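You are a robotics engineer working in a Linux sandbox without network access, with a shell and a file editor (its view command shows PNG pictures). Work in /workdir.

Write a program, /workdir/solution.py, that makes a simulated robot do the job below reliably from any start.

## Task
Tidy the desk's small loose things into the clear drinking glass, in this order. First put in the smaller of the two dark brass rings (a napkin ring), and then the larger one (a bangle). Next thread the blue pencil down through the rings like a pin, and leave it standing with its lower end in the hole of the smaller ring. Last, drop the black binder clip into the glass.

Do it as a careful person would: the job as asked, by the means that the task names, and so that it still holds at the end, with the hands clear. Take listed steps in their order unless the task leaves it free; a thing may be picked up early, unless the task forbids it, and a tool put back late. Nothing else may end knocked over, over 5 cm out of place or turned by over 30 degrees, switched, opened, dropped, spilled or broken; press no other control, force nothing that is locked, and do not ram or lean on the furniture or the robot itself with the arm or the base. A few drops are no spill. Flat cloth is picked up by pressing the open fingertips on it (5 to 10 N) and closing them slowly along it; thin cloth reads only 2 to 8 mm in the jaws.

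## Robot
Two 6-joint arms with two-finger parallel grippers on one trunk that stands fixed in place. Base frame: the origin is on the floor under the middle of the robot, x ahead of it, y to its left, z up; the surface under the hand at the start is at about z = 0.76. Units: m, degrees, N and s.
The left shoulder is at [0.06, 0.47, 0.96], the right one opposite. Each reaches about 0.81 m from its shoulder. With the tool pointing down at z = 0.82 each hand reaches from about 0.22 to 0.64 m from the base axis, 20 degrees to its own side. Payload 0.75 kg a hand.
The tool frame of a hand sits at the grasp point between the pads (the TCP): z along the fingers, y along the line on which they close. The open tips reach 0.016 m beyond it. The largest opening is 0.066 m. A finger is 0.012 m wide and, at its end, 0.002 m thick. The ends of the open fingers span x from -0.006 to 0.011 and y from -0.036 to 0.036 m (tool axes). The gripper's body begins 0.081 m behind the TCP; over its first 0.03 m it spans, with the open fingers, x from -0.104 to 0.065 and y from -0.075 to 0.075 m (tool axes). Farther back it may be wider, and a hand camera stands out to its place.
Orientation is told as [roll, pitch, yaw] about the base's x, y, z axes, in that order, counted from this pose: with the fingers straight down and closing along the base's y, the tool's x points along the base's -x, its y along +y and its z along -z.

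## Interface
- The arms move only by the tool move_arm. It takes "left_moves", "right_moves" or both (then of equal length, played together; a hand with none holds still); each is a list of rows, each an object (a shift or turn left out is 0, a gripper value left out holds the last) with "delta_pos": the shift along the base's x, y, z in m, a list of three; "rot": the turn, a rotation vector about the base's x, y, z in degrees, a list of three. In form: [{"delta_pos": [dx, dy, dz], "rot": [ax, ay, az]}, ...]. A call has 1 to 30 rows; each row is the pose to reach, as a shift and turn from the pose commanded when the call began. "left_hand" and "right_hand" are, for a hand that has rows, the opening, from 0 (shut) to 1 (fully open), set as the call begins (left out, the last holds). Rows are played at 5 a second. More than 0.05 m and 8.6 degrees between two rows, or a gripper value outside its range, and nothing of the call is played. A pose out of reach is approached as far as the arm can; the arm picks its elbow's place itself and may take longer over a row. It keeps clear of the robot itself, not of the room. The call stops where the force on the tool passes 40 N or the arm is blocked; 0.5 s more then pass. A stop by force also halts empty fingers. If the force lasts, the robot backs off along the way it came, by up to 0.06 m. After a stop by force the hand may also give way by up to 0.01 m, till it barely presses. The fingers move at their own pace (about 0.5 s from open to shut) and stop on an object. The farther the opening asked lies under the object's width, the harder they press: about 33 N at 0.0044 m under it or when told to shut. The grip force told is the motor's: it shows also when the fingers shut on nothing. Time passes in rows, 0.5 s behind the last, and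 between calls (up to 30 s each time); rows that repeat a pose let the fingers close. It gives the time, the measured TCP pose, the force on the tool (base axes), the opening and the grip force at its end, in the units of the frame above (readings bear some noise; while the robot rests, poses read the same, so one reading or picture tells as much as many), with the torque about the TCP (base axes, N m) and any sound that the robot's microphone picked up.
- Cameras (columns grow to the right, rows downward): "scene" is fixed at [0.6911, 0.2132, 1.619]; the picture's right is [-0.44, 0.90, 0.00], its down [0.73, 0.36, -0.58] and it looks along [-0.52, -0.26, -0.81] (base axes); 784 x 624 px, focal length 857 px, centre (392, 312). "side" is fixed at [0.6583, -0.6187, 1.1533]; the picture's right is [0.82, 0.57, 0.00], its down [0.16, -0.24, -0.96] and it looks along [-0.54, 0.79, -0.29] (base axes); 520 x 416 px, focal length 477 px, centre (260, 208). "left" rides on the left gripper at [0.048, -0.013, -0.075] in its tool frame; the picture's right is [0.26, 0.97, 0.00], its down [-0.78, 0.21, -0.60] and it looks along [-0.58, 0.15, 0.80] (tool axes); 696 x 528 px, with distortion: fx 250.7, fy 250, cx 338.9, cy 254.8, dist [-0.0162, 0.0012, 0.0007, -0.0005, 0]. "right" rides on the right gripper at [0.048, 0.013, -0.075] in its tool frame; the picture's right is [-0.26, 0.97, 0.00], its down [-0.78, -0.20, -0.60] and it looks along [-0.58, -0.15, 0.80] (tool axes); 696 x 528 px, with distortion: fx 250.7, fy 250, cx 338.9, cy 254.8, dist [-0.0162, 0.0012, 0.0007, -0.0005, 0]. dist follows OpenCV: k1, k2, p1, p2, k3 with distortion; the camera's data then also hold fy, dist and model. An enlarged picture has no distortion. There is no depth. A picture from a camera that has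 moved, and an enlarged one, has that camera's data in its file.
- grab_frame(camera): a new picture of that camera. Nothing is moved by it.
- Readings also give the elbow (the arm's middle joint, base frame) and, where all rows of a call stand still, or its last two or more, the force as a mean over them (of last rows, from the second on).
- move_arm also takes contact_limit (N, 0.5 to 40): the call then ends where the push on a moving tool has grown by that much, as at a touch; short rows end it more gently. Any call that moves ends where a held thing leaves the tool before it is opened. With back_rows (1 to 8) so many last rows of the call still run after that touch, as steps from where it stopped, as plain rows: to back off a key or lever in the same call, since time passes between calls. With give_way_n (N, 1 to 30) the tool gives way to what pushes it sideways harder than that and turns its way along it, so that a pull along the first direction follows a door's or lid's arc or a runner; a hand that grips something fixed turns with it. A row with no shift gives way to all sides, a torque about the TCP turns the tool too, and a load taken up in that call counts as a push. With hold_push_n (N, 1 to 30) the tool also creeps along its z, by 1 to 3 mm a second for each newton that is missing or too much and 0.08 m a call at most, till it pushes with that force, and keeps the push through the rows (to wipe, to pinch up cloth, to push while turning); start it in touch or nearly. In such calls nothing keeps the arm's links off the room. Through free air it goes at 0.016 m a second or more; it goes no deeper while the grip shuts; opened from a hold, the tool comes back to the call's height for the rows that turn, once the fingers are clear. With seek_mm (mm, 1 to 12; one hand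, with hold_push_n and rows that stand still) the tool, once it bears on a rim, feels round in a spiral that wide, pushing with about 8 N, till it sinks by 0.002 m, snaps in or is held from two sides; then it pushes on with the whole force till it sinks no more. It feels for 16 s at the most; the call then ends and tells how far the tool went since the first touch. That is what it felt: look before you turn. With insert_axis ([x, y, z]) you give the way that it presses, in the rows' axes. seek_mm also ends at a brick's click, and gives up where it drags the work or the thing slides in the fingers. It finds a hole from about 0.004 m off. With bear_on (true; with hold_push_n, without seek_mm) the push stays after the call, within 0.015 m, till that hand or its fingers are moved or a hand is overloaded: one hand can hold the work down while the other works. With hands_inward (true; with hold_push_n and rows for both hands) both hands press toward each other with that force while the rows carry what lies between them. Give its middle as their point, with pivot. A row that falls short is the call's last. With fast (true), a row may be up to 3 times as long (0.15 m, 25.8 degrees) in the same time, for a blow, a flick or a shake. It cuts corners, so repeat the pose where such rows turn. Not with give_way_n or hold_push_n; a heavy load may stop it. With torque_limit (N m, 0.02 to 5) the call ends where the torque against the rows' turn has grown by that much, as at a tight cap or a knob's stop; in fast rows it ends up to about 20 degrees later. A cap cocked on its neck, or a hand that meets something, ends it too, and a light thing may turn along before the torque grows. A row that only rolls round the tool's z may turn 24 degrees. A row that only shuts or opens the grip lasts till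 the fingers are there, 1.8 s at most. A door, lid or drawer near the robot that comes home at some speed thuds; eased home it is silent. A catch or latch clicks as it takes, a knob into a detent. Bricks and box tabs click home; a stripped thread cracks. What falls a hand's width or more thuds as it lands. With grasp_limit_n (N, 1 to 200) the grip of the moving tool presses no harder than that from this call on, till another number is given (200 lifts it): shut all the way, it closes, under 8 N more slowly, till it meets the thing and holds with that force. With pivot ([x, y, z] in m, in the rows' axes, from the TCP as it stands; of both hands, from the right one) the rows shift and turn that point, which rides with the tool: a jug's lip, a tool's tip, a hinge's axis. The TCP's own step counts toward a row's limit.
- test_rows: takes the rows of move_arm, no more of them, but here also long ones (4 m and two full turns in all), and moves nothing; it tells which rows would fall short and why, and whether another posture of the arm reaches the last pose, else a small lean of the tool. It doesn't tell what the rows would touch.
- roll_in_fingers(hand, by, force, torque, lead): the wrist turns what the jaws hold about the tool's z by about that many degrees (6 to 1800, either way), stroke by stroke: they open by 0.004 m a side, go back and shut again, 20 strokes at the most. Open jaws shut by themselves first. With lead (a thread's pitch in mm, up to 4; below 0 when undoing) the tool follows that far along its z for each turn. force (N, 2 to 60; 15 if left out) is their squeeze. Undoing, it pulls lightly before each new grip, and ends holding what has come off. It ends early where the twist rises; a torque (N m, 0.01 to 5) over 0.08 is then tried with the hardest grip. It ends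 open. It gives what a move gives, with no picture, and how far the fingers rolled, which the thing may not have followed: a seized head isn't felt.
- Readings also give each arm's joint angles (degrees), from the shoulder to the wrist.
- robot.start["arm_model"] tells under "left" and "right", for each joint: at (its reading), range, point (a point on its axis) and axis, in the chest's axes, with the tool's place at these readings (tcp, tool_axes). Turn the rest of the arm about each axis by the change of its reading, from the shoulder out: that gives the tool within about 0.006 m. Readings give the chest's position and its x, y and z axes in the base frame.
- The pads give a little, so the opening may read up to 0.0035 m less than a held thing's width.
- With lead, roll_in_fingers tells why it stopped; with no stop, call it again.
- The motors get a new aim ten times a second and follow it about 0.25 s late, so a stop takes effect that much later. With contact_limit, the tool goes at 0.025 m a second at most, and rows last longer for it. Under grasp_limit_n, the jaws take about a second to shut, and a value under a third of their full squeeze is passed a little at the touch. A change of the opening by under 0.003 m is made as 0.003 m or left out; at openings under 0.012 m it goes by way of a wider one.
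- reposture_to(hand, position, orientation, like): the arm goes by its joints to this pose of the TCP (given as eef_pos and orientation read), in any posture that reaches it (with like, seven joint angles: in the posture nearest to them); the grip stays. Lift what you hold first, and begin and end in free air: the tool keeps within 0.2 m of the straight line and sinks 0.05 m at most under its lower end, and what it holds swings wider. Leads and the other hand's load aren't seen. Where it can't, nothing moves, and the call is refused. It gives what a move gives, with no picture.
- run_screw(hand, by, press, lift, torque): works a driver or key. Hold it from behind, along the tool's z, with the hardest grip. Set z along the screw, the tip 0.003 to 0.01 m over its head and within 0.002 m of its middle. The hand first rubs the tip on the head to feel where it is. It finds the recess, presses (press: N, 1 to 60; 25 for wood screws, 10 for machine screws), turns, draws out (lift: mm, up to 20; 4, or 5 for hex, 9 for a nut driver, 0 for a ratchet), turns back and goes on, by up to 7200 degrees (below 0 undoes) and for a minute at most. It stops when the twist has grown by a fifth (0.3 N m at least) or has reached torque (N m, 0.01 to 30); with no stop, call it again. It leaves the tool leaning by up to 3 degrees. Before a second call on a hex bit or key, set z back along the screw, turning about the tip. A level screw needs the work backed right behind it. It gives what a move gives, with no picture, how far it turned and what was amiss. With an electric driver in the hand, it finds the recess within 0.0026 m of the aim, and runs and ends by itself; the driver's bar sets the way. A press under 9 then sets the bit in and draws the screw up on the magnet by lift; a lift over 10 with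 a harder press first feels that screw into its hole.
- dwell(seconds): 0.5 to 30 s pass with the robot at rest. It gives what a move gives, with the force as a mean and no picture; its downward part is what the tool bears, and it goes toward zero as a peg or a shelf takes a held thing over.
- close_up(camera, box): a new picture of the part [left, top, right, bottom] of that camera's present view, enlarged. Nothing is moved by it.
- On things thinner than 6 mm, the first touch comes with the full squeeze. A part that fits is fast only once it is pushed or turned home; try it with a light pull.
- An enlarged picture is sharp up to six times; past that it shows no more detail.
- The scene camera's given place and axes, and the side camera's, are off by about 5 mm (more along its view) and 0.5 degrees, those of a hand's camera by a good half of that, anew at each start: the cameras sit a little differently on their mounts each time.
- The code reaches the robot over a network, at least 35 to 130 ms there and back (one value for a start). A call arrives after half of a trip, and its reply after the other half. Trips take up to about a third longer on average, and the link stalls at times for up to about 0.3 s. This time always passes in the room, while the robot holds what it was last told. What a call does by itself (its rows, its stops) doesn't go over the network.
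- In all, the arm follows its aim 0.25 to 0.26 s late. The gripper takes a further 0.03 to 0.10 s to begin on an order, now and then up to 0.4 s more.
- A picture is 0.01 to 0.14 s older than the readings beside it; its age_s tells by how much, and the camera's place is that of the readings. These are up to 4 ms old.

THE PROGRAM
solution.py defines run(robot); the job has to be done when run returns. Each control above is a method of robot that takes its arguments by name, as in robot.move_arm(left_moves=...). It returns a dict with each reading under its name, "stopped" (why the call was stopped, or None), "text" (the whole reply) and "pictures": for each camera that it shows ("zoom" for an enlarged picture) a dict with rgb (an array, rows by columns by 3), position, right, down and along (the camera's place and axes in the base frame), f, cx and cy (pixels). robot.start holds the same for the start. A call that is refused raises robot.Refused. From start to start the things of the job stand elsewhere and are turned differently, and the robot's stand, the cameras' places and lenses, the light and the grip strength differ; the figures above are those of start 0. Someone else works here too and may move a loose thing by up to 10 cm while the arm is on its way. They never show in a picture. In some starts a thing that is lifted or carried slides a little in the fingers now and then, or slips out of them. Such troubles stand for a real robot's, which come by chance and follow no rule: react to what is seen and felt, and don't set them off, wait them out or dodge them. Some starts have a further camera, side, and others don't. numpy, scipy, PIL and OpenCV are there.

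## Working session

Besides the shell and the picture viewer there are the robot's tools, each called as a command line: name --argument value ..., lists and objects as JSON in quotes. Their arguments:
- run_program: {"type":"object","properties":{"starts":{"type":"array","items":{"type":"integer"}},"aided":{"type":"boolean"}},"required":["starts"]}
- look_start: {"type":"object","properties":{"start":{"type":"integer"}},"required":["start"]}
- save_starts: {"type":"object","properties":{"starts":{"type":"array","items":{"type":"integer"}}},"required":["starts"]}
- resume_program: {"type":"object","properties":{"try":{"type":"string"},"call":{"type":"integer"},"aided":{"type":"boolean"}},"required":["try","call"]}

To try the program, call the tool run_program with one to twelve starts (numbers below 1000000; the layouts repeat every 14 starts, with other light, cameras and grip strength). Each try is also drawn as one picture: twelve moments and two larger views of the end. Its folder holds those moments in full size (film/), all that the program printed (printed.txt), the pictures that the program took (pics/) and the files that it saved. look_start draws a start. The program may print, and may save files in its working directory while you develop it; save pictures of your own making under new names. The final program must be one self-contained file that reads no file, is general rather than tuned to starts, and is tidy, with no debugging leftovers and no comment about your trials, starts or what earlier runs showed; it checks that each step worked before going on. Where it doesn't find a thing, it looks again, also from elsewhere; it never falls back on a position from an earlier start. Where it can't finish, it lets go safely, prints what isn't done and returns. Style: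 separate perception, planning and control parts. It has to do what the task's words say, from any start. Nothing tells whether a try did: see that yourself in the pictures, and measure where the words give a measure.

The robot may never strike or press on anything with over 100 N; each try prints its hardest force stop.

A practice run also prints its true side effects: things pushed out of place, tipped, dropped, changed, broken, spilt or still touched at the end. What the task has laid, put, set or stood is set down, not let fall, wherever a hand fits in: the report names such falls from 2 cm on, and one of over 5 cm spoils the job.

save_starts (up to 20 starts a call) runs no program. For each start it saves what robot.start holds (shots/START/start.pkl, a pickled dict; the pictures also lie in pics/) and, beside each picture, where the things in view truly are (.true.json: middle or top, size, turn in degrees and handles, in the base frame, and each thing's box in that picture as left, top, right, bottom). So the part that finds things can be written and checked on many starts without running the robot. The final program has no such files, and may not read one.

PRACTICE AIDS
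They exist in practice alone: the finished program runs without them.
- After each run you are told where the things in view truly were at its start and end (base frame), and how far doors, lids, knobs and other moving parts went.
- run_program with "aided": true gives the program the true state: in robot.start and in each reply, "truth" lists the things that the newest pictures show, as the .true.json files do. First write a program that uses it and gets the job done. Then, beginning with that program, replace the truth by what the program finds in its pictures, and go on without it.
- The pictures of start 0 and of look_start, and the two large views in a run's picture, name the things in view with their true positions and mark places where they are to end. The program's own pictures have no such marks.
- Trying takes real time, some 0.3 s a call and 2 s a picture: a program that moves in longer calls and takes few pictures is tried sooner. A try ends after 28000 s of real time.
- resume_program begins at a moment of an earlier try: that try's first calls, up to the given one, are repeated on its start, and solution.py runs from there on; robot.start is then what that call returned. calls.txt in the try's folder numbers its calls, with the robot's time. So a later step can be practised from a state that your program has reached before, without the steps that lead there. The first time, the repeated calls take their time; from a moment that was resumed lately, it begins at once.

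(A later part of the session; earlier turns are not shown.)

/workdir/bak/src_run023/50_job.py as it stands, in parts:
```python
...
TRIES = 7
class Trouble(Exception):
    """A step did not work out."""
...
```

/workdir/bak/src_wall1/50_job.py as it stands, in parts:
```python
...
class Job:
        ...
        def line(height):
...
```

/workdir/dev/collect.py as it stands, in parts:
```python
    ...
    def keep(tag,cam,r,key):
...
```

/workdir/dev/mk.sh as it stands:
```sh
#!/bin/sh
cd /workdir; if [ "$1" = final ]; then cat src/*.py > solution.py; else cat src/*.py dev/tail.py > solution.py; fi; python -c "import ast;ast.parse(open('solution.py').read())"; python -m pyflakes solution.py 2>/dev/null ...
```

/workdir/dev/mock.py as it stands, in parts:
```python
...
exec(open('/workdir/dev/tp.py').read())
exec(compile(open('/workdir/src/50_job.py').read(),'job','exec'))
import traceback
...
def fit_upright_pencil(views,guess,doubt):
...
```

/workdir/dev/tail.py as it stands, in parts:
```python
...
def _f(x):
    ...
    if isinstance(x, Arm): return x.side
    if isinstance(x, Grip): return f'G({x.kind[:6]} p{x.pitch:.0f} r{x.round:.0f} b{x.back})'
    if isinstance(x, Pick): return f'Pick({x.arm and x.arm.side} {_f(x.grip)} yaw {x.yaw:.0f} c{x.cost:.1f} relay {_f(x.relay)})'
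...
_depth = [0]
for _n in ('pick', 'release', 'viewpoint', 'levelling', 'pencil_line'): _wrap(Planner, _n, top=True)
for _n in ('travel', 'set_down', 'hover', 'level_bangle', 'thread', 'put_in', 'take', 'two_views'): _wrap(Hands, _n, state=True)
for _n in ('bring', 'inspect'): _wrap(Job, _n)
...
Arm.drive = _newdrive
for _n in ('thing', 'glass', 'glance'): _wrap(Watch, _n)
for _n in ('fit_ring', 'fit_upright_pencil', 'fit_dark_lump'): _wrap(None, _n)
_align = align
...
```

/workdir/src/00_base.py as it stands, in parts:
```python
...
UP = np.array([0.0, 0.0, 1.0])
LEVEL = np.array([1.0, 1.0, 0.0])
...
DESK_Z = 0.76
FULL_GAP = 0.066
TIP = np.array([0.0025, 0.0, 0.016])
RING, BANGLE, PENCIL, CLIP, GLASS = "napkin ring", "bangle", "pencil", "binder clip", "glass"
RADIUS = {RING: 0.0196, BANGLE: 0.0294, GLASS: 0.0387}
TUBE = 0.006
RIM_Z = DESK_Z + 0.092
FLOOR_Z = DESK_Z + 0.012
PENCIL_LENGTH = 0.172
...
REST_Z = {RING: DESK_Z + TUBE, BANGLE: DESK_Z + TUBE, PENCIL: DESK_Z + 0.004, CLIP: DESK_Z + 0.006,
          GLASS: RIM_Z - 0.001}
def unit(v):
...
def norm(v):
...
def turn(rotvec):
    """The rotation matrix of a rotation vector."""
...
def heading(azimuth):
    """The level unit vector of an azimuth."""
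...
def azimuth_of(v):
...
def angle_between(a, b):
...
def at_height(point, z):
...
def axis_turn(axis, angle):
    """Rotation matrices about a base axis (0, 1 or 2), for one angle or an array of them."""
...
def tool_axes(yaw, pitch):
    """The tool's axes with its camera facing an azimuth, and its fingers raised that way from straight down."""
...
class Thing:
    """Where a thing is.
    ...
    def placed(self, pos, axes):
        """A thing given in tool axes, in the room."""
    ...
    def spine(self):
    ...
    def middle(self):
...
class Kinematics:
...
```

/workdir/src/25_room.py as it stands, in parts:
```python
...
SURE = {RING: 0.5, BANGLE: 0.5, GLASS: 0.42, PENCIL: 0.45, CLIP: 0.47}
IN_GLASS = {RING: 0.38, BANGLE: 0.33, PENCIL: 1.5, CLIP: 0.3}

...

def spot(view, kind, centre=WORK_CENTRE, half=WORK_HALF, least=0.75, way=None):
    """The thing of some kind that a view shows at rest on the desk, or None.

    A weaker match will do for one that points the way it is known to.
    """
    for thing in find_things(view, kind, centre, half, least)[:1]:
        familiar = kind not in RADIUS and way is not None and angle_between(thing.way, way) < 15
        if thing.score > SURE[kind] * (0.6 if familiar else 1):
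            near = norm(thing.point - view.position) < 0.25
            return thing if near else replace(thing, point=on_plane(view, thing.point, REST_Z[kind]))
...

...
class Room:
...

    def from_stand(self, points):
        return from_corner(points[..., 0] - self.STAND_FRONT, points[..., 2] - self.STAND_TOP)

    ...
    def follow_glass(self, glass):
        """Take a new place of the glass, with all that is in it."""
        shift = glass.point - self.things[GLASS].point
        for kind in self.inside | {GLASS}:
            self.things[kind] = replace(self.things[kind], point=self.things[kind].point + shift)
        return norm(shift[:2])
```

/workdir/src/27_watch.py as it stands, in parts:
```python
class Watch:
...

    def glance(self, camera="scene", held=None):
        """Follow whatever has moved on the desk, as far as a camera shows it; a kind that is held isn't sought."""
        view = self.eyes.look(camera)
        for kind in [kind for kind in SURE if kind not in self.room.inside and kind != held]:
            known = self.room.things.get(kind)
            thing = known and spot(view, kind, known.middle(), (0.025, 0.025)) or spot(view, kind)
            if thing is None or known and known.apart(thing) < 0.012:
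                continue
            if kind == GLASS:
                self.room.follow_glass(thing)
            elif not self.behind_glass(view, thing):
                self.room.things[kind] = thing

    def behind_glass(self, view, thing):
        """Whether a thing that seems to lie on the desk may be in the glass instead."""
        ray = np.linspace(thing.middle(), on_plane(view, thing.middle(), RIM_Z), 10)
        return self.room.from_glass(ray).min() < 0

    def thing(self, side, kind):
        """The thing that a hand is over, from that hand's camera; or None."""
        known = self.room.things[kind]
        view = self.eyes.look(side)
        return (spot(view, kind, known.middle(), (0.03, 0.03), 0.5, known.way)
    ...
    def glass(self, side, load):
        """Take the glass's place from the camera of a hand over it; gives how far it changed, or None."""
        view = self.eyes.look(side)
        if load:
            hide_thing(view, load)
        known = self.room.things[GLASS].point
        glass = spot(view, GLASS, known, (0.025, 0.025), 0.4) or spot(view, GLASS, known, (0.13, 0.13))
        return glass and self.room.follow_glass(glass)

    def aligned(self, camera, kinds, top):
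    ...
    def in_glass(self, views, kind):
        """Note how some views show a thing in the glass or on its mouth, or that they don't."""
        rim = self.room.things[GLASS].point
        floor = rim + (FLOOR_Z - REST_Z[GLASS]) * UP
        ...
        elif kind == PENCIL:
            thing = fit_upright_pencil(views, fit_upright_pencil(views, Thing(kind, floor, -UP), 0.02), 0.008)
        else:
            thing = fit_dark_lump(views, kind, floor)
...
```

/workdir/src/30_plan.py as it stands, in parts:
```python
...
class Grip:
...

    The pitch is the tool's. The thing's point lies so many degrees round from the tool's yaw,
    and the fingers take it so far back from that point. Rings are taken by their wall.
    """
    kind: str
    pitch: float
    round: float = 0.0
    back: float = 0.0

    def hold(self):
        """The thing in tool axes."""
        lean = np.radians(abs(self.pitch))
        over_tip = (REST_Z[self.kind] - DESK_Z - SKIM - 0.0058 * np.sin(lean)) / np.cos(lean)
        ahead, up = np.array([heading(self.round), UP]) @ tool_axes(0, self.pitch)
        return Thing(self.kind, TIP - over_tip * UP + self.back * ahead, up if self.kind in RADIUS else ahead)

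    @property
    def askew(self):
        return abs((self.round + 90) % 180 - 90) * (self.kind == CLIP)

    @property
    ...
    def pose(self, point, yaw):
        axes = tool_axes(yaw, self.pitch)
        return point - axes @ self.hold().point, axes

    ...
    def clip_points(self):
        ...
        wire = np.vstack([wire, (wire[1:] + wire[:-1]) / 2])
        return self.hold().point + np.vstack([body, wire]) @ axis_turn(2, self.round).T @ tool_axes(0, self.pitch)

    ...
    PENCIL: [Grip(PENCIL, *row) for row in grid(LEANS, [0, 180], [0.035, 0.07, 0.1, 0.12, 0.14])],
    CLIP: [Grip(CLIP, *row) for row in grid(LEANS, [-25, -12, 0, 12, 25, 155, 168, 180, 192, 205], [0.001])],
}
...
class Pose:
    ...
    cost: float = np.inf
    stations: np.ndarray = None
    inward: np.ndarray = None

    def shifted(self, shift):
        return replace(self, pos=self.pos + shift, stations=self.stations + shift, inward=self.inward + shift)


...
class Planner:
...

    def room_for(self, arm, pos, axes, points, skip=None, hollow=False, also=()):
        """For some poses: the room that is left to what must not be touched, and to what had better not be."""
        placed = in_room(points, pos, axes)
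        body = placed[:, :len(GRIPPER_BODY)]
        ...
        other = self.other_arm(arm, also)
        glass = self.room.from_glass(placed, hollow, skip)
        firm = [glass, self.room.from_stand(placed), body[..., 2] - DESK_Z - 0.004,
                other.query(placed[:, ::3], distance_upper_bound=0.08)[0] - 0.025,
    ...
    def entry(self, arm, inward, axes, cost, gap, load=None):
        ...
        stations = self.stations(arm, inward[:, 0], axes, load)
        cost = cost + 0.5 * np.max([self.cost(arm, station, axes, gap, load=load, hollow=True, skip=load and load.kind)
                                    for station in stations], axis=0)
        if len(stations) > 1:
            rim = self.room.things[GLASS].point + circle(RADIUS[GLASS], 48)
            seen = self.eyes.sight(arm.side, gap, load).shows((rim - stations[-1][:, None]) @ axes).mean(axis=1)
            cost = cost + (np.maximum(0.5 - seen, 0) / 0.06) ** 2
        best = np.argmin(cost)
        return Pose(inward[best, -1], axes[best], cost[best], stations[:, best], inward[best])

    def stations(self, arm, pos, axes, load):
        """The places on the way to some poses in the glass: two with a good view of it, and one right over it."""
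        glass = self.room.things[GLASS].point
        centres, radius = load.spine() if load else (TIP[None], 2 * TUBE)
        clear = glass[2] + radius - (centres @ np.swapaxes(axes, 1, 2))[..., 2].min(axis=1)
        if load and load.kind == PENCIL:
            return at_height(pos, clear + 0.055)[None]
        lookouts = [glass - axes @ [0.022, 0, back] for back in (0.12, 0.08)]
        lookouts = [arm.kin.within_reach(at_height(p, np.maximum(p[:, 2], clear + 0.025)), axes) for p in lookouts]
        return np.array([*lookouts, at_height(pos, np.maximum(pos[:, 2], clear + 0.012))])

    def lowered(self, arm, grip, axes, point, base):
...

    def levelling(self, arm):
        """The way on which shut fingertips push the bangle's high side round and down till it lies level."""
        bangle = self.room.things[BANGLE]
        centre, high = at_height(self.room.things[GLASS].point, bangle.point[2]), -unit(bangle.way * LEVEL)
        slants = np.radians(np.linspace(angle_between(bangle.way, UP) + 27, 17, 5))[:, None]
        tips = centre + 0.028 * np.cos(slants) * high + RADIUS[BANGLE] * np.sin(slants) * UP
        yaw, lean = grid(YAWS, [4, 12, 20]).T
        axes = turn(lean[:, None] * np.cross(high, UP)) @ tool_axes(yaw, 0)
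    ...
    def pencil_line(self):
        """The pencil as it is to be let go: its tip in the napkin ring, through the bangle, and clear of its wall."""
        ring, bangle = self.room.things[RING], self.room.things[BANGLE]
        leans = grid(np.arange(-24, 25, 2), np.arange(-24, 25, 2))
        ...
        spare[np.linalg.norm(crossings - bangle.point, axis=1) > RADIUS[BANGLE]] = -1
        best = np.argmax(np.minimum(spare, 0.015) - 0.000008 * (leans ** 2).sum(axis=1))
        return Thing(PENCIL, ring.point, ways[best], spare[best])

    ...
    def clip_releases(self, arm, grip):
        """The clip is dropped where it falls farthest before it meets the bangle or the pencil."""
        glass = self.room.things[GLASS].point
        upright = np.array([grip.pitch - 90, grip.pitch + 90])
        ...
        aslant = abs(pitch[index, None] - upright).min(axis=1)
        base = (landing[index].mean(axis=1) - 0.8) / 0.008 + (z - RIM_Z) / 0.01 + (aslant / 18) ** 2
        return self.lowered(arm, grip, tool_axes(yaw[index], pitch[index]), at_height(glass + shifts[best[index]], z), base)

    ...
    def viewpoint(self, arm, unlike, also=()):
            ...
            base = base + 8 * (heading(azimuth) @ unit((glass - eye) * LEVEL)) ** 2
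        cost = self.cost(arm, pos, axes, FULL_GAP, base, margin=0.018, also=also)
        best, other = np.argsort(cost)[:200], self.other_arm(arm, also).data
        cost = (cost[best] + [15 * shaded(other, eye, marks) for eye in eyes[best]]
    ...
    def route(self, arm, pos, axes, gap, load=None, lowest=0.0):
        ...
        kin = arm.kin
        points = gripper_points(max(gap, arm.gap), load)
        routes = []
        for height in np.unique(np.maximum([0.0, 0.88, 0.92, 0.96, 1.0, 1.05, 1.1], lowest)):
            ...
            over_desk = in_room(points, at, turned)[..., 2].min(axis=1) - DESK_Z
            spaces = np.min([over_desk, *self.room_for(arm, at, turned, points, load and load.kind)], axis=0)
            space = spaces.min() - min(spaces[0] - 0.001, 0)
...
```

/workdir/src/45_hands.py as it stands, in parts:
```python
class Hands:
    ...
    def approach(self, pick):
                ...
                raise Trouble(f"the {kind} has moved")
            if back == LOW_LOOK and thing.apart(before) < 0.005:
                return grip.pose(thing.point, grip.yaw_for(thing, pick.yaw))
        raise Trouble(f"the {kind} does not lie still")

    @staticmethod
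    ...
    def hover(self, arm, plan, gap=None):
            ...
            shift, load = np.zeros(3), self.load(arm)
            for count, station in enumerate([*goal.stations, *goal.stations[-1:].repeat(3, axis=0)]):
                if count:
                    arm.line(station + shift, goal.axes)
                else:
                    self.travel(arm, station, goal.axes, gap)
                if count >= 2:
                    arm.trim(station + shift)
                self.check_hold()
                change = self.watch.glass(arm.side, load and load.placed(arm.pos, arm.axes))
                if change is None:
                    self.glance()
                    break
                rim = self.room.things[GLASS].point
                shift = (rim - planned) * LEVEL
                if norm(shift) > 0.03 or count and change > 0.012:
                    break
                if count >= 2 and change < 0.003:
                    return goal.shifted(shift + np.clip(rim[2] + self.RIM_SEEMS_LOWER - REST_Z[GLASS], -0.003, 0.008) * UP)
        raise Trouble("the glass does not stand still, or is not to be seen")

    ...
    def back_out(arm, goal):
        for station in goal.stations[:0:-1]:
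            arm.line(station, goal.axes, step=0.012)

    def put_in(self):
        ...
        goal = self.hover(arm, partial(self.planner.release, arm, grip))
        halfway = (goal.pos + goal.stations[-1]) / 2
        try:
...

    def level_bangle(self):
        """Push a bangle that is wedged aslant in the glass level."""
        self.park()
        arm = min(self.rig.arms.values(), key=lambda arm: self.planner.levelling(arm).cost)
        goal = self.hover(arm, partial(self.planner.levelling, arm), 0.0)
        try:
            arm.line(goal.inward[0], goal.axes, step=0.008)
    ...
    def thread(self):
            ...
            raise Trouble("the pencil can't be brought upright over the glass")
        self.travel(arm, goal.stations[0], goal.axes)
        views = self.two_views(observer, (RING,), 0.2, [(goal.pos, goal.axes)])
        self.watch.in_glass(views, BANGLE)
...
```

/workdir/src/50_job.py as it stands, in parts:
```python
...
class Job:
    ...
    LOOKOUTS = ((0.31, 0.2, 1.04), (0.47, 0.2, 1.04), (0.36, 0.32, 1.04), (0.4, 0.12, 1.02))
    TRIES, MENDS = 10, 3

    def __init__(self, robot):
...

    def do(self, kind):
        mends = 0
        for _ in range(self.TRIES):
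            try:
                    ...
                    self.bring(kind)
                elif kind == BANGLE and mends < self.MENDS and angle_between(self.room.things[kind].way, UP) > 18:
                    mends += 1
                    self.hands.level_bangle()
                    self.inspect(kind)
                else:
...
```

```bash
cd /workdir && python - <<'EOF'
def sub(p, *pairs):
    s=open(p).read()
    for a,b in pairs:
        assert s.count(a)==1,(p,a,s.count(a))
        s=s.replace(a,b)
    open(p,'w').write(s)

sub('src/25_room.py',
("IN_GLASS = {RING: 0.38, BANGLE: 0.33, PENCIL: 1.5, CLIP: 0.3}","IN_GLASS = {RING: 0.38, BANGLE: 0.33, PENCIL: 0.3, CLIP: 0.3}"),
('''def spot(view, kind, centre=WORK_CENTRE, half=WORK_HALF, least=0.75, way=None):
    """The thing of some kind that a view shows at rest on the desk, or None.

    A weaker match will do for one that points the way it is known to.
    """
    for thing in find_things(view, kind, centre, half, least)[:1]:
        familiar = kind not in RADIUS and way is not None and angle_between(thing.way, way) < 15
        if thing.score > SURE[kind] * (0.6 if familiar else 1):
''','''def spot(view, kind, centre=WORK_CENTRE, half=WORK_HALF, least=0.75, way=None, demand=1.0):
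    """The thing of some kind that a view shows at rest on the desk, or None.

    A weaker match will do for one that points the way it is known to.
    """
    for thing in find_things(view, kind, centre, half, least)[:1]:
        familiar = kind not in RADIUS and way is not None and angle_between(thing.way, way) < 15
        if thing.score > SURE[kind] * (0.6 if familiar else demand):
'''),
('''    def from_stand(self, points):
''','''    def from_sweep(self, points):
        """The distance to all the space into which the pencil may lean, unless it is known to lie on the desk."""
        if PENCIL in self.things and PENCIL not in self.inside:
            return self.from_glass(points)
        out = np.linalg.norm((points - self.things[GLASS].point)[..., :2], axis=-1) - 0.07
        return from_corner(out, points[..., 2] - FLOOR_Z - PENCIL_LENGTH)

    def from_stand(self, points):
'''),
('''        """Take a new place of the glass, with all that is in it."""
        shift = glass.point - self.things[GLASS].point
''','''        """Take a new place of the glass, with all that is in it; gives how far that is from the old one."""
        shift = (glass.point - self.things[GLASS].point) * LEVEL
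'''),
("        return norm(shift[:2])\n","        return norm(shift)\n"))

sub('src/27_watch.py',
('''    def glance(self, camera="scene", held=None):
        """Follow whatever has moved on the desk, as far as a camera shows it; a kind that is held isn't sought."""
        view = self.eyes.look(camera)
        for kind in [kind for kind in SURE if kind not in self.room.inside and kind != held]:
            known = self.room.things.get(kind)
            thing = known and spot(view, kind, known.middle(), (0.025, 0.025)) or spot(view, kind)
            if thing is None or known and known.apart(thing) < 0.012:
                continue
            if kind == GLASS:
                self.room.follow_glass(thing)
            elif not self.behind_glass(view, thing):
                self.room.things[kind] = thing

    def behind_glass(self, view, thing):
        """Whether a thing that seems to lie on the desk may be in the glass instead."""
        ray = np.linspace(thing.middle(), on_plane(view, thing.middle(), RIM_Z), 10)
        return self.room.from_glass(ray).min() < 0
''','''    def glance(self, camera="scene", held=None):
        """Follow whatever has moved on the desk, as far as a camera shows it; a kind that is held isn't sought."""
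        view = self.eyes.look(camera)
        self.glass_moved(view)
        for kind in [kind for kind in SURE if kind not in self.room.inside | {GLASS, held}]:
            known = self.room.things.get(kind)
            thing = known and spot(view, kind, known.middle(), (0.025, 0.025)) or spot(view, kind)
            if thing and not (known and known.apart(thing) < 0.012 or self.behind_glass(view, thing)):
                self.room.things[kind] = thing

    def glass_moved(self, view=None):
        """Follow the glass if the scene camera, or a given view, shows it elsewhere; tells whether that is far."""
        view, known = view or self.eyes.look("scene"), self.room.things[GLASS]
        glass = spot(view, GLASS, known.point, (0.025, 0.025)) or spot(view, GLASS, demand=1.15)
        return glass is not None and known.apart(glass) > 0.015 and self.room.follow_glass(glass) > 0.03

    def behind_glass(self, view, thing):
        """Whether a thing that seems to lie on the desk may be in the glass instead."""
        centres = thing.spine()[0]
        rays = np.linspace(centres, [on_plane(view, centre, RIM_Z) for centre in centres], 10)
        return (self.room.from_glass(rays).min(axis=0) < 0).mean() > 0.25
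'''),
('''        """Take the glass's place from the camera of a hand over it; gives how far it changed, or None."""
''','''        """The glass, from the camera of a hand over it; or None. A weak match will do where no other is found."""
'''),
('''        known = self.room.things[GLASS].point
        glass = spot(view, GLASS, known, (0.025, 0.025), 0.4) or spot(view, GLASS, known, (0.13, 0.13))
        return glass and self.room.follow_glass(glass)
''','''        known = self.room.things[GLASS].point
        near = partial(spot, view, GLASS, known, (0.025, 0.025), 0.4)
        return near() or spot(view, GLASS, known, (0.13, 0.13)) or near(demand=0.85)
'''),
('''        """Note how some views show a thing in the glass or on its mouth, or that they don't."""
''','''        """Note how some views show a thing in the glass or on its mouth, if they do."""
'''),
("            thing = fit_upright_pencil(views, fit_upright_pencil(views, Thing(kind, floor, -UP), 0.02), 0.008)\n",
 "            thing = fit_standing_pencil(views, floor)\n"))

sub('src/30_plan.py',
('''    The pitch is the tool's. The thing's point lies so many degrees round from the tool's yaw,
    and the fingers take it so far back from that point. Rings are taken by their wall.
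    """
    kind: str
    pitch: float
    round: float = 0.0
    back: float = 0.0

    def hold(self):
        """The thing in tool axes."""
        lean = np.radians(abs(self.pitch))
        over_tip = (REST_Z[self.kind] - DESK_Z - SKIM - 0.0058 * np.sin(lean)) / np.cos(lean)
        ahead, up = np.array([heading(self.round), UP]) @ tool_axes(0, self.pitch)
        return Thing(self.kind, TIP - over_tip * UP + self.back * ahead, up if self.kind in RADIUS else ahead)

    @property
    def askew(self):
        return abs((self.round + 90) % 180 - 90) * (self.kind == CLIP)
''','''    Pitch and roll are the tool's. The thing's point lies so many degrees round from the tool's yaw,
    and the fingers take it so far back from that point. Rings are taken by their wall.
    """
    kind: str
    pitch: float
    round: float = 0.0
    back: float = 0.0
    roll: float = 0.0

    def axes(self, yaw):
        return axis_turn(2, yaw) @ axis_turn(0, self.roll) @ tool_axes(0, self.pitch)

    def hold(self):
        """The thing in tool axes."""
        ahead, up = np.array([heading(self.round), UP]) @ self.axes(0)
        corner = abs(up[:2]) @ [0.0058, FREE_GAP[self.kind] / 2]
        over_tip = (REST_Z[self.kind] - DESK_Z - SKIM - corner) / -up[2]
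        return Thing(self.kind, TIP - over_tip * UP + self.back * ahead, up if self.kind in RADIUS else ahead)

    @property
    def askew(self):
        """How far the jaws have to turn the clip as they shut."""
        return np.hypot((self.round + 90) % 180 - 90, 1.5 * self.roll) * (self.kind == CLIP)
'''),
("        axes = tool_axes(yaw, self.pitch)\n        return point - axes","        axes = self.axes(yaw)\n        return point - axes"),
("@ axis_turn(2, self.round).T @ tool_axes(0, self.pitch)","@ axis_turn(2, self.round).T @ self.axes(0)"),
("    CLIP: [Grip(CLIP, *row) for row in grid(LEANS, [-25, -12, 0, 12, 25, 155, 168, 180, 192, 205], [0.001])],",
 "    CLIP: [Grip(CLIP, *row) for row in grid(LEANS, [-22, 0, 22, 158, 180, 202], [0.001], [-11, 0, 11])],"),
('''    stations: np.ndarray = None
    inward: np.ndarray = None

    def shifted(self, shift):
        return replace(self, pos=self.pos + shift, stations=self.stations + shift, inward=self.inward + shift)
''','''    stations: list = field(default_factory=list)
    inward: np.ndarray = field(default_factory=lambda: np.zeros((0, 3)))

    def shifted(self, shift):
        return Pose(self.pos + shift, self.axes, self.cost, [pose.shifted(shift) for pose in self.stations],
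                    self.inward + shift)
'''),
('''    def room_for(self, arm, pos, axes, points, skip=None, hollow=False, also=()):
        """For some poses: the room that is left to what must not be touched, and to what had better not be."""
''','''    def room_for(self, arm, pos, axes, points, skip=None, hollow=False, wary=False, also=()):
        """For some poses: the room that is left to what must not be touched, and to what had better not be.

        A wary hand keeps clear of the pencil in the glass whichever way that leans.
        """
'''),
("        glass = self.room.from_glass(placed, hollow, skip)\n","        glass = self.room.from_sweep(placed) if wary else self.room.from_glass(placed, hollow, skip)\n"),
('''        cost = cost + 0.5 * np.max([self.cost(arm, station, axes, gap, load=load, hollow=True, skip=load and load.kind)
                                    for station in stations], axis=0)
''','''        cost = cost + 0.5 * np.max([self.cost(arm, *station, gap, load=load, hollow=True, skip=load and load.kind)
                                    for station in stations], axis=0)
'''),
("shows((rim - stations[-1][:, None]) @ axes)","shows((rim - stations[-1][0][:, None]) @ axes)"),
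('''        return Pose(inward[best, -1], axes[best], cost[best], stations[:, best], inward[best])

    def stations(self, arm, pos, axes, load):
        """The places on the way to some poses in the glass: two with a good view of it, and one right over it."""
        glass = self.room.things[GLASS].point
        centres, radius = load.spine() if load else (TIP[None], 2 * TUBE)
        clear = glass[2] + radius - (centres @ np.swapaxes(axes, 1, 2))[..., 2].min(axis=1)
        if load and load.kind == PENCIL:
            return at_height(pos, clear + 0.055)[None]
        lookouts = [glass - axes @ [0.022, 0, back] for back in (0.12, 0.08)]
        lookouts = [arm.kin.within_reach(at_height(p, np.maximum(p[:, 2], clear + 0.025)), axes) for p in lookouts]
        return np.array([*lookouts, at_height(pos, np.maximum(pos[:, 2], clear + 0.012))])
''','''        stations = [Pose(places[best], turns[best]) for places, turns in stations]
        return Pose(inward[best, -1], axes[best], cost[best], stations, inward[best])

    def stations(self, arm, pos, axes, load):
        """The poses on the way to some poses in the glass: two that look down at it, and one right over it."""
        glass = self.room.things[GLASS].point
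        centres, radius = load.spine() if load else (TIP[None], 2 * TUBE)

        def over(places, turns, clearance):
            lowest = (centres @ np.swapaxes(turns, 1, 2))[..., 2].min(axis=1) - radius
            return at_height(places, np.maximum(places[:, 2], glass[2] + clearance - lowest))

        if load and load.kind == PENCIL:
            return [(over(pos, axes, 0.055), axes)]
        to_eye = axes @ unit([0.13, 0, -1])
        steep = turn(unit(np.cross(to_eye, UP)) * np.maximum(np.degrees(np.arccos(to_eye[:, 2:])) - 45, 0)) @ axes
        lookouts = [over(glass - steep @ [0.022, 0, back], steep, 0.025) for back in (0.12, 0.08)]
        return [(arm.kin.within_reach(places, steep), steep) for places in lookouts] + [(over(pos, axes, 0.012), axes)]
'''),
('''    def levelling(self, arm):
        """The way on which shut fingertips push the bangle's high side round and down till it lies level."""
        bangle = self.room.things[BANGLE]
        centre, high = at_height(self.room.things[GLASS].point, bangle.point[2]), -unit(bangle.way * LEVEL)
        slants = np.radians(np.linspace(angle_between(bangle.way, UP) + 27, 17, 5))[:, None]
        tips = centre + 0.028 * np.cos(slants) * high + RADIUS[BANGLE] * np.sin(slants) * UP
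''','''    def pushing(self, arm, kind):
        """The way on which shut fingertips push the bangle's high side round and down, or the clip through it."""
        things = self.room.things
        centre = at_height(things[GLASS].point, things[BANGLE].point[2])
        high = -unit(things[BANGLE if kind == BANGLE else PENCIL].way * LEVEL)
        if kind == BANGLE:
            slants = np.radians(np.linspace(angle_between(things[BANGLE].way, UP) + 27, 22, 5))[:, None]
            tips = centre + 0.028 * np.cos(slants) * high + RADIUS[BANGLE] * np.sin(slants) * UP
        else:
            tips = np.linspace(things[CLIP].point + 0.045 * UP, (at_height(things[CLIP].point, centre[2]) + centre) / 2, 5)
'''),
('''        """The pencil as it is to be let go: its tip in the napkin ring, through the bangle, and clear of its wall."""
''','''        """The pencil as it is to be let go: in the napkin ring, clear of the bangle, and leaning away from the clip."""
'''),
('''        best = np.argmax(np.minimum(spare, 0.015) - 0.000008 * (leans ** 2).sum(axis=1))
''','''        to_clip = unit((self.room.things.get(CLIP, ring).point - ring.point) * LEVEL)
        best = np.argmax(np.minimum(spare, 0.011) - 0.000008 * (leans ** 2).sum(axis=1) + 0.007 * ways @ to_clip)
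'''),
('''        """The clip is dropped where it falls farthest before it meets the bangle or the pencil."""
''','''        """The clip is dropped where its middle falls farthest before it meets the bangle or the pencil."""
'''),
('''        base = (landing[index].mean(axis=1) - 0.8) / 0.008 + (z - RIM_Z) / 0.01 + (aslant / 18) ** 2
''','''        middle = landing.mean(axis=1) + 0.016 * (tool_axes(yaw, pitch) @ grip.hold().way)[:, 2]
        base = (middle[index] - 0.808) / 0.008 + (z - RIM_Z) / 0.01 + (aslant / 18) ** 2
'''),
("        cost = self.cost(arm, pos, axes, FULL_GAP, base, margin=0.018, also=also)\n","        cost = self.cost(arm, pos, axes, FULL_GAP, base, margin=0.018, wary=True, also=also)\n"),
('''        points = gripper_points(max(gap, arm.gap), load)
''','''        points, skip = gripper_points(max(gap, arm.gap), load), load and load.kind
'''),
("*self.room_for(arm, at, turned, points, load and load.kind)]","*self.room_for(arm, at, turned, points, skip, wary=skip != PENCIL)]"),
)

sub('src/45_hands.py',
('''            if back == LOW_LOOK and thing.apart(before) < 0.005:
                return''','''            if back == LOW_LOOK and thing.apart(before) < 0.005:
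                if self.watch.glass_moved():
                    raise Trouble("the glass has moved")
                return'''),
('''            for count, station in enumerate([*goal.stations, *goal.stations[-1:].repeat(3, axis=0)]):
                if count:
                    arm.line(station + shift, goal.axes)
                else:
                    self.travel(arm, station, goal.axes, gap)
                if count >= 2:
                    arm.trim(station + shift)
                self.check_hold()
                change = self.watch.glass(arm.side, load and load.placed(arm.pos, arm.axes))
                if change is None:
                    self.glance()
                    break
                rim = self.room.things[GLASS].point
                shift = (rim - planned) * LEVEL
                if norm(shift) > 0.03 or count and change > 0.012:
                    break
                if count >= 2 and change < 0.003:
                    return goal.shifted(shift + np.clip(rim[2] + self.RIM_SEEMS_LOWER - REST_Z[GLASS], -0.003, 0.008) * UP)
''','''            for count, station in enumerate(goal.stations + 3 * goal.stations[-1:]):
                if count:
                    arm.line(station.pos + shift, station.axes)
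                else:
                    self.travel(arm, station.pos, station.axes, gap)
                if count >= 2:
                    arm.trim(station.pos + shift)
                self.check_hold()
                rim = self.watch.glass(arm.side, load and load.placed(arm.pos, arm.axes))
                if rim is None:
                    self.glance()
                    break
                change, shift = self.room.follow_glass(rim), (rim.point - planned) * LEVEL
                if norm(shift) > 0.03 or count and change > 0.014:
                    break
                if count >= 2 and change < 0.003:
                    higher = np.clip(rim.point[2] + self.RIM_SEEMS_LOWER - REST_Z[GLASS], -0.003, 0.008)
                    return goal.shifted(shift + higher * UP)
'''),
("            arm.line(station, goal.axes, step=0.012)\n","            arm.line(station.pos, station.axes, step=0.012)\n"),
("(goal.pos + goal.stations[-1]) / 2","(goal.pos + goal.stations[-1].pos) / 2"),
('''    def level_bangle(self):
        """Push a bangle that is wedged aslant in the glass level."""
        self.park()
        arm = min(self.rig.arms.values(), key=lambda arm: self.planner.levelling(arm).cost)
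        goal = self.hover(arm, partial(self.planner.levelling, arm), 0.0)
''','''    def push_down(self, kind):
        """Push down a bangle or a clip that sticks up in the mouth of the glass, as far as it goes with ease."""
        self.park()
        arm = min(self.rig.arms.values(), key=lambda arm: self.planner.pushing(arm, kind).cost)
        goal = self.hover(arm, partial(self.planner.pushing, arm, kind), 0.0)
'''),
("        self.travel(arm, goal.stations[0], goal.axes)\n","        self.travel(arm, goal.stations[0].pos, goal.axes)\n"),
)

sub('src/50_job.py',
("    TRIES, MENDS = 10, 3\n","    TRIES, PUSHES = 10, 2\n"),
('''    def do(self, kind):
        mends = 0
''','''    def sticks_up(self, kind):
        """Whether the bangle stands too steeply for the other things to pass, or the clip has caught on it."""
        thing = self.room.things[kind]
        return kind == BANGLE and angle_between(thing.way, UP) > 38 or kind == CLIP and thing.point[2] > RIM_Z - 0.012

    def do(self, kind):
        pushes = 0
'''),
('''                elif kind == BANGLE and mends < self.MENDS and angle_between(self.room.things[kind].way, UP) > 18:
                    mends += 1
                    self.hands.level_bangle()
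''','''                elif pushes < self.PUSHES and self.sticks_up(kind):
                    pushes += 1
                    self.hands.push_down(kind)
'''))
sub('dev/tail.py',("'levelling'","'pushing'"),("'level_bangle'","'push_down'"),("'fit_upright_pencil', 'fit_dark_lump'","'fit_upright_pencil', 'fit_standing_pencil', 'fit_dark_lump'"),("('thing', 'glass', 'glance')","('thing', 'glass', 'glance', 'glass_moved')"),
("b{x.back})","b{x.back} l{x.roll:.0f})"))
EOF
sh dev/mk.sh; cat dev/mock.py
```

```text
import sys; ARGS=sys.argv[1:]; __name__='x'
exec(open('/workdir/dev/tp.py').read())
exec(compile(open('/workdir/src/50_job.py').read(),'job','exec'))
import traceback
class Refused(Exception): pass
class World:
    Refused=Refused
    def __init__(s,seed):
        s.rng=np.random.default_rng(seed); s.rig,s.room,s.P=fake(seed%14); s.rig.robot=s
        s.true=copy.copy(s.room); s.true.things=dict(s.room.things); s.true.inside=set(); s.true.back=1.0
        s.cmd={}; s.held=None; s.notes=[]; s.calls=0; s.worst=(1,''); s.worstg=(1,'')
        for side,a in s.rig.arms.items(): a.forget_command(); s.cmd[side]=a.q
        s.move=s.rng.choice([RING,BANGLE,PENCIL,CLIP,GLASS]); s.slip=s.rng.choice([0,0.004,0.01])
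    def shove(s,kind):
        t=s.true.things[kind]
        for _ in range(200):
            n=replace(t,point=t.point+s.rng.uniform(0.05,0.1)*heading(s.rng.uniform(0,360)))
            sp=n.spine()[0]; sp=at_height(sp,0.77) if kind==GLASS else sp
            if s.true.from_clutter(sp,kind).min()>0.015 and (kind==GLASS or s.true.from_glass(sp).min()>0.02) and sp[:,0].min()>s.true.front-0.005 and sp[:,0].max()<0.6 and abs(sp[:,1]).max()<0.3:
                if kind==GLASS: s.true.follow_glass(n)
                else: s.true.things[kind]=n
                s.notes.append(f'moved {kind[:4]} {n.middle()[:2].round(2)}'); return
    def drop(s,arm):
        t=s.held[1].placed(arm.pos,arm.axes); s.held=None; k=t.kind; G=s.true.things[GLASS].point
        if norm((t.point-G)[:2])<0.03:
            s.true.inside.add(k); w=heading(s.rng.uniform(0,360))
            s.true.things[k]={RING:Thing(k,at_height(G,0.778)),BANGLE:Thing(k,at_height(G,0.836),t.way*np.sign(t.way[2])),CLIP:Thing(k,at_height(G,0.8)),
                PENCIL:Thing(k,at_height(G-0.01*w,0.772),unit(at_height(G-0.01*w,0.772)-at_height(G+0.02*w,0.836)))}[k]
        else:
            w=UP if k in RADIUS else unit(t.way*LEVEL); s.true.things[k]=Thing(k,at_height(t.middle(),REST_Z[k])+(k==PENCIL)*0.086*w,w)
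    def move_arm(s,**k):
        s.calls+=1; side='left' if 'left_moves' in k else 'right'; a=s.rig.arms[side]; r=s.rig.reading; r['stopped']=None; r[side+'_wrist_force']=[0,0,5]
        g=k.get(side+'_hand')
        if g is not None:
            g*=FULL_GAP
            if s.held and s.held[0] is a:
                if g>a.gap+0.001: s.drop(a)
                else: g=a.gap
            elif g<0.001:
                for kind,t in list(s.true.things.items()):
                    if kind!=GLASS and a.gap>0.01 and t.distance(a.pos+a.axes@(TIP-0.004*UP))<0.002 and (kind not in s.true.inside or kind==PENCIL):
                        s.held=(a,s.true.things.pop(kind).held(a.pos,a.axes)); s.true.inside.discard(kind); g=HELD_GAP[kind]; break
            r[side+'_finger_gap']=g
        p0,R0=a.kin.chain(s.cmd[side])[2:]; assert len(k[side+'_moves'])<=30
        for row in k[side+'_moves']:
            c=a.kin.joints(p0+row['delta_pos'],turn(row['rot'])@R0); s.cmd[side]=c
            q=np.clip(a.q,c-a.play(c),c+a.play(c)); p,R=a.kin.pose(q)
            if ((q<a.kin.limits[:,0])|(q>a.kin.limits[:,1])).any(): s.notes.append('LIMIT'); break
            pts=in_room(gripper_points(a.gap),p,R)
            if pts[:,2].min()<DESK_Z-0.0005:
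                r[side+'_wrist_force']=[0,0,15]; lift=DESK_Z-pts[:,2].min(); q=a.kin.joints(p+lift*UP,R); pts=pts+lift*UP
                if lift>0.012: s.notes.append('RAMDESK')
            setq(a,q); where=[f.name for f in traceback.extract_stack()[:-1] if "45_" in f.filename][::-1][:2]; where=["<".join(where)]
            T=s.true; keep=T.things; T.things={GLASS:keep[GLASS],**{x:keep[x] for x in T.inside}}
            d=T.from_clutter(pts).min()+T.CELL/2; T.things=keep
            if d<s.worst[0]: s.worst=(round(d,3),where)
            d=T.from_glass(pts[:len(GRIPPER_BODY)],True).min()
            if d<s.worstg[0]: s.worstg=(round(d,3),where)
            if s.move and s.move in T.things and s.move not in T.inside and norm(p-T.things[s.move].middle())<0.2 and not(s.move==GLASS and s.held is None): s.shove(s.move); s.move=None
            if a.gap<0.002 and BANGLE in T.inside and p[2]<0.865 and norm((p-keep[GLASS].point)[:2])<0.04: keep[BANGLE]=replace(keep[BANGLE],way=unit(UP+0.1*keep[BANGLE].way))
            if s.held and s.held[0] is a and s.rng.random()<s.slip and p[0]>0.27:
                s.notes.append('slip '+s.held[1].kind[:4]); s.drop(a); r[side+'_finger_gap']=0.0; r['stopped']='slipped'; s.cmd[side]=a.q; break
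        return r
class MockWatch(Watch):
    def glance(s,camera='scene',held=None):
        for k,t in W.true.things.items():
            if k==GLASS: s.room.follow_glass(t)
            elif k not in W.true.inside and (camera!='scene' or W.rng.random()<0.85): s.room.things[k]=t
    def thing(s,side,kind): return W.true.things.get(kind) if kind not in W.true.inside else None
    def glass(s,side,load): return s.room.follow_glass(replace(W.true.things[GLASS],point=W.true.things[GLASS].point))
    def aligned(s,camera,kinds,top): return [camera] if norm(s.room.things[GLASS].point-W.true.things[GLASS].point)<0.02 and W.rng.random()<0.93 else []
    def in_glass(s,views,kind):
        if kind in W.true.inside: s.room.things[kind]=W.true.things[kind]; s.room.inside.add(kind)
def fit_upright_pencil(views,guess,doubt):
    return replace(W.held[1].placed(W.held[0].pos,W.held[0].axes) if W.held else W.true.things[PENCIL],score=2)
def init(j,robot):
    j.rig,j.room,j.planner=W.rig,W.room,W.P; j.eyes=W.P.eyes; j.watch=MockWatch(j.eyes,j.room); j.hands=Hands(j.rig,j.room,j.watch,j.planner)
Job.__init__=init
_p=print
def print(*a): W.notes.append('"'+' '.join(map(str,a))+'"')
_pick=Planner.pick
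def pick(s,kind):
    p=_pick(s,kind); W.notes.append(f'{kind[:2]}{p.cost:.0f}'+'R'*bool(p.relay)); return p
Planner.pick=pick
for seed in map(int,ARGS):
    W=World(seed)
    try: run(W)
    except Exception: W.notes.append(traceback.format_exc()[-500:])
    _p(seed,'OK' if len(W.true.inside)==4 else 'FAIL',W.calls,'clut',W.worst[0],W.worst[1][0] if W.worst[0]<0.012 else '','glass',W.worstg[0],W.worstg[1][0] if W.worstg[0]<0.01 else '',' '.join(W.notes),flush=True)
```

```bash
cd /workdir && python - <<'EOF'
s=open('dev/mock.py').read()
s=s.replace("    def glass(s,side,load): return s.room.follow_glass(replace(W.true.things[GLASS],point=W.true.things[GLASS].point))\n","    def glass(s,side,load): return W.true.things[GLASS]\n    def glass_moved(s,view=None): return s.room.follow_glass(W.true.things[GLASS])>0.03\n")
s=s.replace("and not(s.move==GLASS and s.held is None)","")
s=s.replace("CLIP:Thing(k,at_height(G,0.8)),","CLIP:Thing(k,at_height(G+0.008*w,s.rng.choice([0.8,0.85]))),")
s=s.replace("            s.true.inside.add(k); w=heading(s.rng.uniform(0,360))\n","            s.true.inside.add(k); w=heading(s.rng.uniform(0,360) if k!=PENCIL else azimuth_of(-t.way)+s.rng.normal(0,30))\n            if k==BANGLE: t=replace(t,way=turn(s.rng.uniform(20,50)*w)@UP)\n")
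s=s.replace("way=unit(UP+0.1*keep[BANGLE].way))","way=unit(UP+0.55*unit(keep[BANGLE].way*LEVEL)))")
open('dev/mock.py','w').write(s)
EOF
(python dev/mock.py 0 1 2 3 4 5 6 14 15 16 17 18 19 20 > /tmp/m1.txt 2>&1 &  python dev/mock.py 7 8 9 10 11 12 13 21 22 23 24 25 26 27 > /tmp/m2.txt 2>&1; wait); cat /tmp/m1.txt /tmp/m2.txt | cut -c1-420
```

```text
0 OK 174 clut 0.02  glass 0.025  na2 moved glas [ 0.38 -0.05] "the glass has moved" na2 ba0 pe7 bi4
1 OK 152 clut 0.03  glass 0.023  na2 ba1 moved penc [0.35 0.17] pe1 bi7
2 OK 180 clut 0.016  glass 0.021  na2 moved glas [0.34 0.02] "the glass has moved" na5 ba0 pe4 bi7
3 OK 189 clut 0.02  glass 0.022  na8 moved glas [0.32 0.08] "the glass has moved" na3 ba0 pe2 bi20R bi5
4 FAIL 49 clut 0.071  glass 0.043  na9 moved bind [ 0.54 -0.01] ba0 slip bang "the bangle has slipped" bainf "the bangle can't be reached" bainf "the bangle can't be reached" bainf "the bangle can't be reached" bainf "the bangle can't be reached" bainf "the bangle can't be reached" bainf "the bangle can't be reached" bainf "the bangle can't be reached" bainf "the bangle can't be reached" bainf "the bangle can't be re
5 OK 210 clut 0.041  glass 0.014  na4 moved bind [ 0.58 -0.05] slip napk "the napkin ring has slipped" na7 ba0 slip bang "the bangle has slipped" ba0 slip bang "the bangle has slipped" ba0 "the hand can't get into the glass" "the hand can't get into the glass" pe1 slip penc "the pencil has slipped" pe1 bi25R slip bind "a move was stopped: slipped" bi7
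/workdir/src/40_control.py:71: UserWarning: Gimbal lock detected. Setting third angle to zero since it is not possible to uniquely determine all angles.
  self.rig.reading = self.rig.robot.move_arm(**options)
6 OK 155 clut 0.06  glass 0.01  na4 moved penc [0.26 0.14] ba0 pe3 bi14
14 OK 222 clut 0.02  glass 0.021  na2 moved napk [0.25 0.05] "the napkin ring has moved" na2 slip napk "the napkin ring has slipped" na10 ba0 slip bang "the bangle has slipped" ba0 slip bang "the bangle has slipped" pe7 slip penc "the pencil has slipped" pe9R pe1 bi8 slip bind "the binder clip has slipped" bi12
15 OK 185 clut 0.014  glass 0.018  na2 moved glas [ 0.32 -0.02] "the glass has moved" na5 ba0 pe3 bi9
16 OK 115 clut 0.007 touch_down<take glass 0.017  na2 moved penc [0.45 0.11] ba0 pe15 bi11
17 OK 287 clut 0.026  glass 0.014  na8 slip napk "the napkin ring has slipped" moved bind [ 0.59 -0.01] na8 slip napk "the napkin ring has slipped" na18 ba0 slip bang "the bangle has slipped" ba1 slip bang "the bangle has slipped" ba1 slip bang "the bangle has slipped" ba1 pe2 bi24R slip bind "a move was stopped: slipped" bi3 slip bind "the binder clip has slipped"
18 OK 153 clut 0.043  glass 0.04  na9 moved glas [0.27 0.05] ba0 pe1 bi9
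19 OK 146 clut 0.05  glass 0.017  na4 moved penc [0.44 0.15] ba0 pe2 bi14R bi3
20 OK 145 clut 0.06  glass 0.038  na4 moved glas [0.38 0.14] "the hand can't get into the glass; trying again" "the hand can't get into the glass" na2 ba2 pe5 bi5
7 OK 168 clut 0.012  glass 0.019  na2 moved glas [ 0.46 -0.03] "the glass has moved" na2 slip napk "the napkin ring has slipped" na3 ba0 pe17R pe1 bi5
8 OK 170 clut 0.047  glass 0.032  na2 moved bind [ 0.4  -0.06] ba2 pe3 bi4
9 OK 207 clut 0.02  glass 0.016  na2 slip napk "the napkin ring has slipped" na2 slip napk "the napkin ring has slipped" na14 moved penc [0.36 0.23] ba0 pe3 bi3
10 OK 176 clut 0.043  glass 0.028  na2 moved bind [ 0.43 -0.09] ba1 pe2 bi4
11 OK 272 clut 0.032  glass 0.017  na2 moved napk [ 0.33 -0.  ] "the napkin ring has moved" na4 ba0 pe10R pe2 bi10R bi4
12 OK 200 clut 0.053  glass 0.031  na4 moved bind [0.39 0.  ] ba0 pe3 bi11R bi2
13 OK 251 clut 0.043  glass 0.006 touch_down<take na2 moved glas [ 0.4 -0. ] "the glass has moved" na2 slip napk "the napkin ring has slipped" na11 ba1 pe3 slip penc "the pencil has slipped" pe4 slip penc "the pencil has slipped" pe3 bi31R slip bind "a move was stopped: slipped" bi5 slip bind "the binder clip has slipped" bi5 slip bind "the binder clip has slipped" bi9 slip bind "the binder clip has slipped"
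21 OK 324 clut 0.014  glass 0.021  na2 moved bang [ 0.54 -0.08] slip napk "the napkin ring has slipped" na4 ba0 pe11R slip penc "a move was stopped: slipped" pe12R slip penc "a move was stopped: slipped" pe12R pe2 bi7 slip bind "the binder clip has slipped" bi8
22 OK 172 clut 0.004 touch_down<take glass 0.015  na2 moved bind [ 0.47 -0.09] ba1 pe3 bi15 slip bind "the binder clip has slipped" bi12
23 OK 179 clut 0.043  glass 0.031  na2 moved napk [0.41 0.08] "the napkin ring has moved" na2 ba0 pe3 bi2
24 OK 117 clut 0.035  glass 0.031  na2 moved bang [ 0.46 -0.12] ba1 pe2 bi3
25 OK 113 clut 0.035  glass 0.018  na2 moved penc [0.4 0.2] ba0 pe4 bi7
26 OK 183 clut 0.047  glass 0.022  na4 moved glas [0.28 0.04] "the glass has moved" na2 ba0 pe4 bi6
27 FAIL 226 clut 0.038  glass 0.02  na2 moved napk [ 0.48 -0.15] "the napkin ring has moved" na2 slip napk "the napkin ring has slipped" na5 slip napk "the napkin ring has slipped" na5 slip napk "the napkin ring has slipped" ba0 pe3 bi18R bi4 slip bind "the binder clip has slipped" biinf "the binder clip can't be reached" biinf "the binder clip can't be reached" biinf "the binder clip can't be reached" biinf "the bin
```

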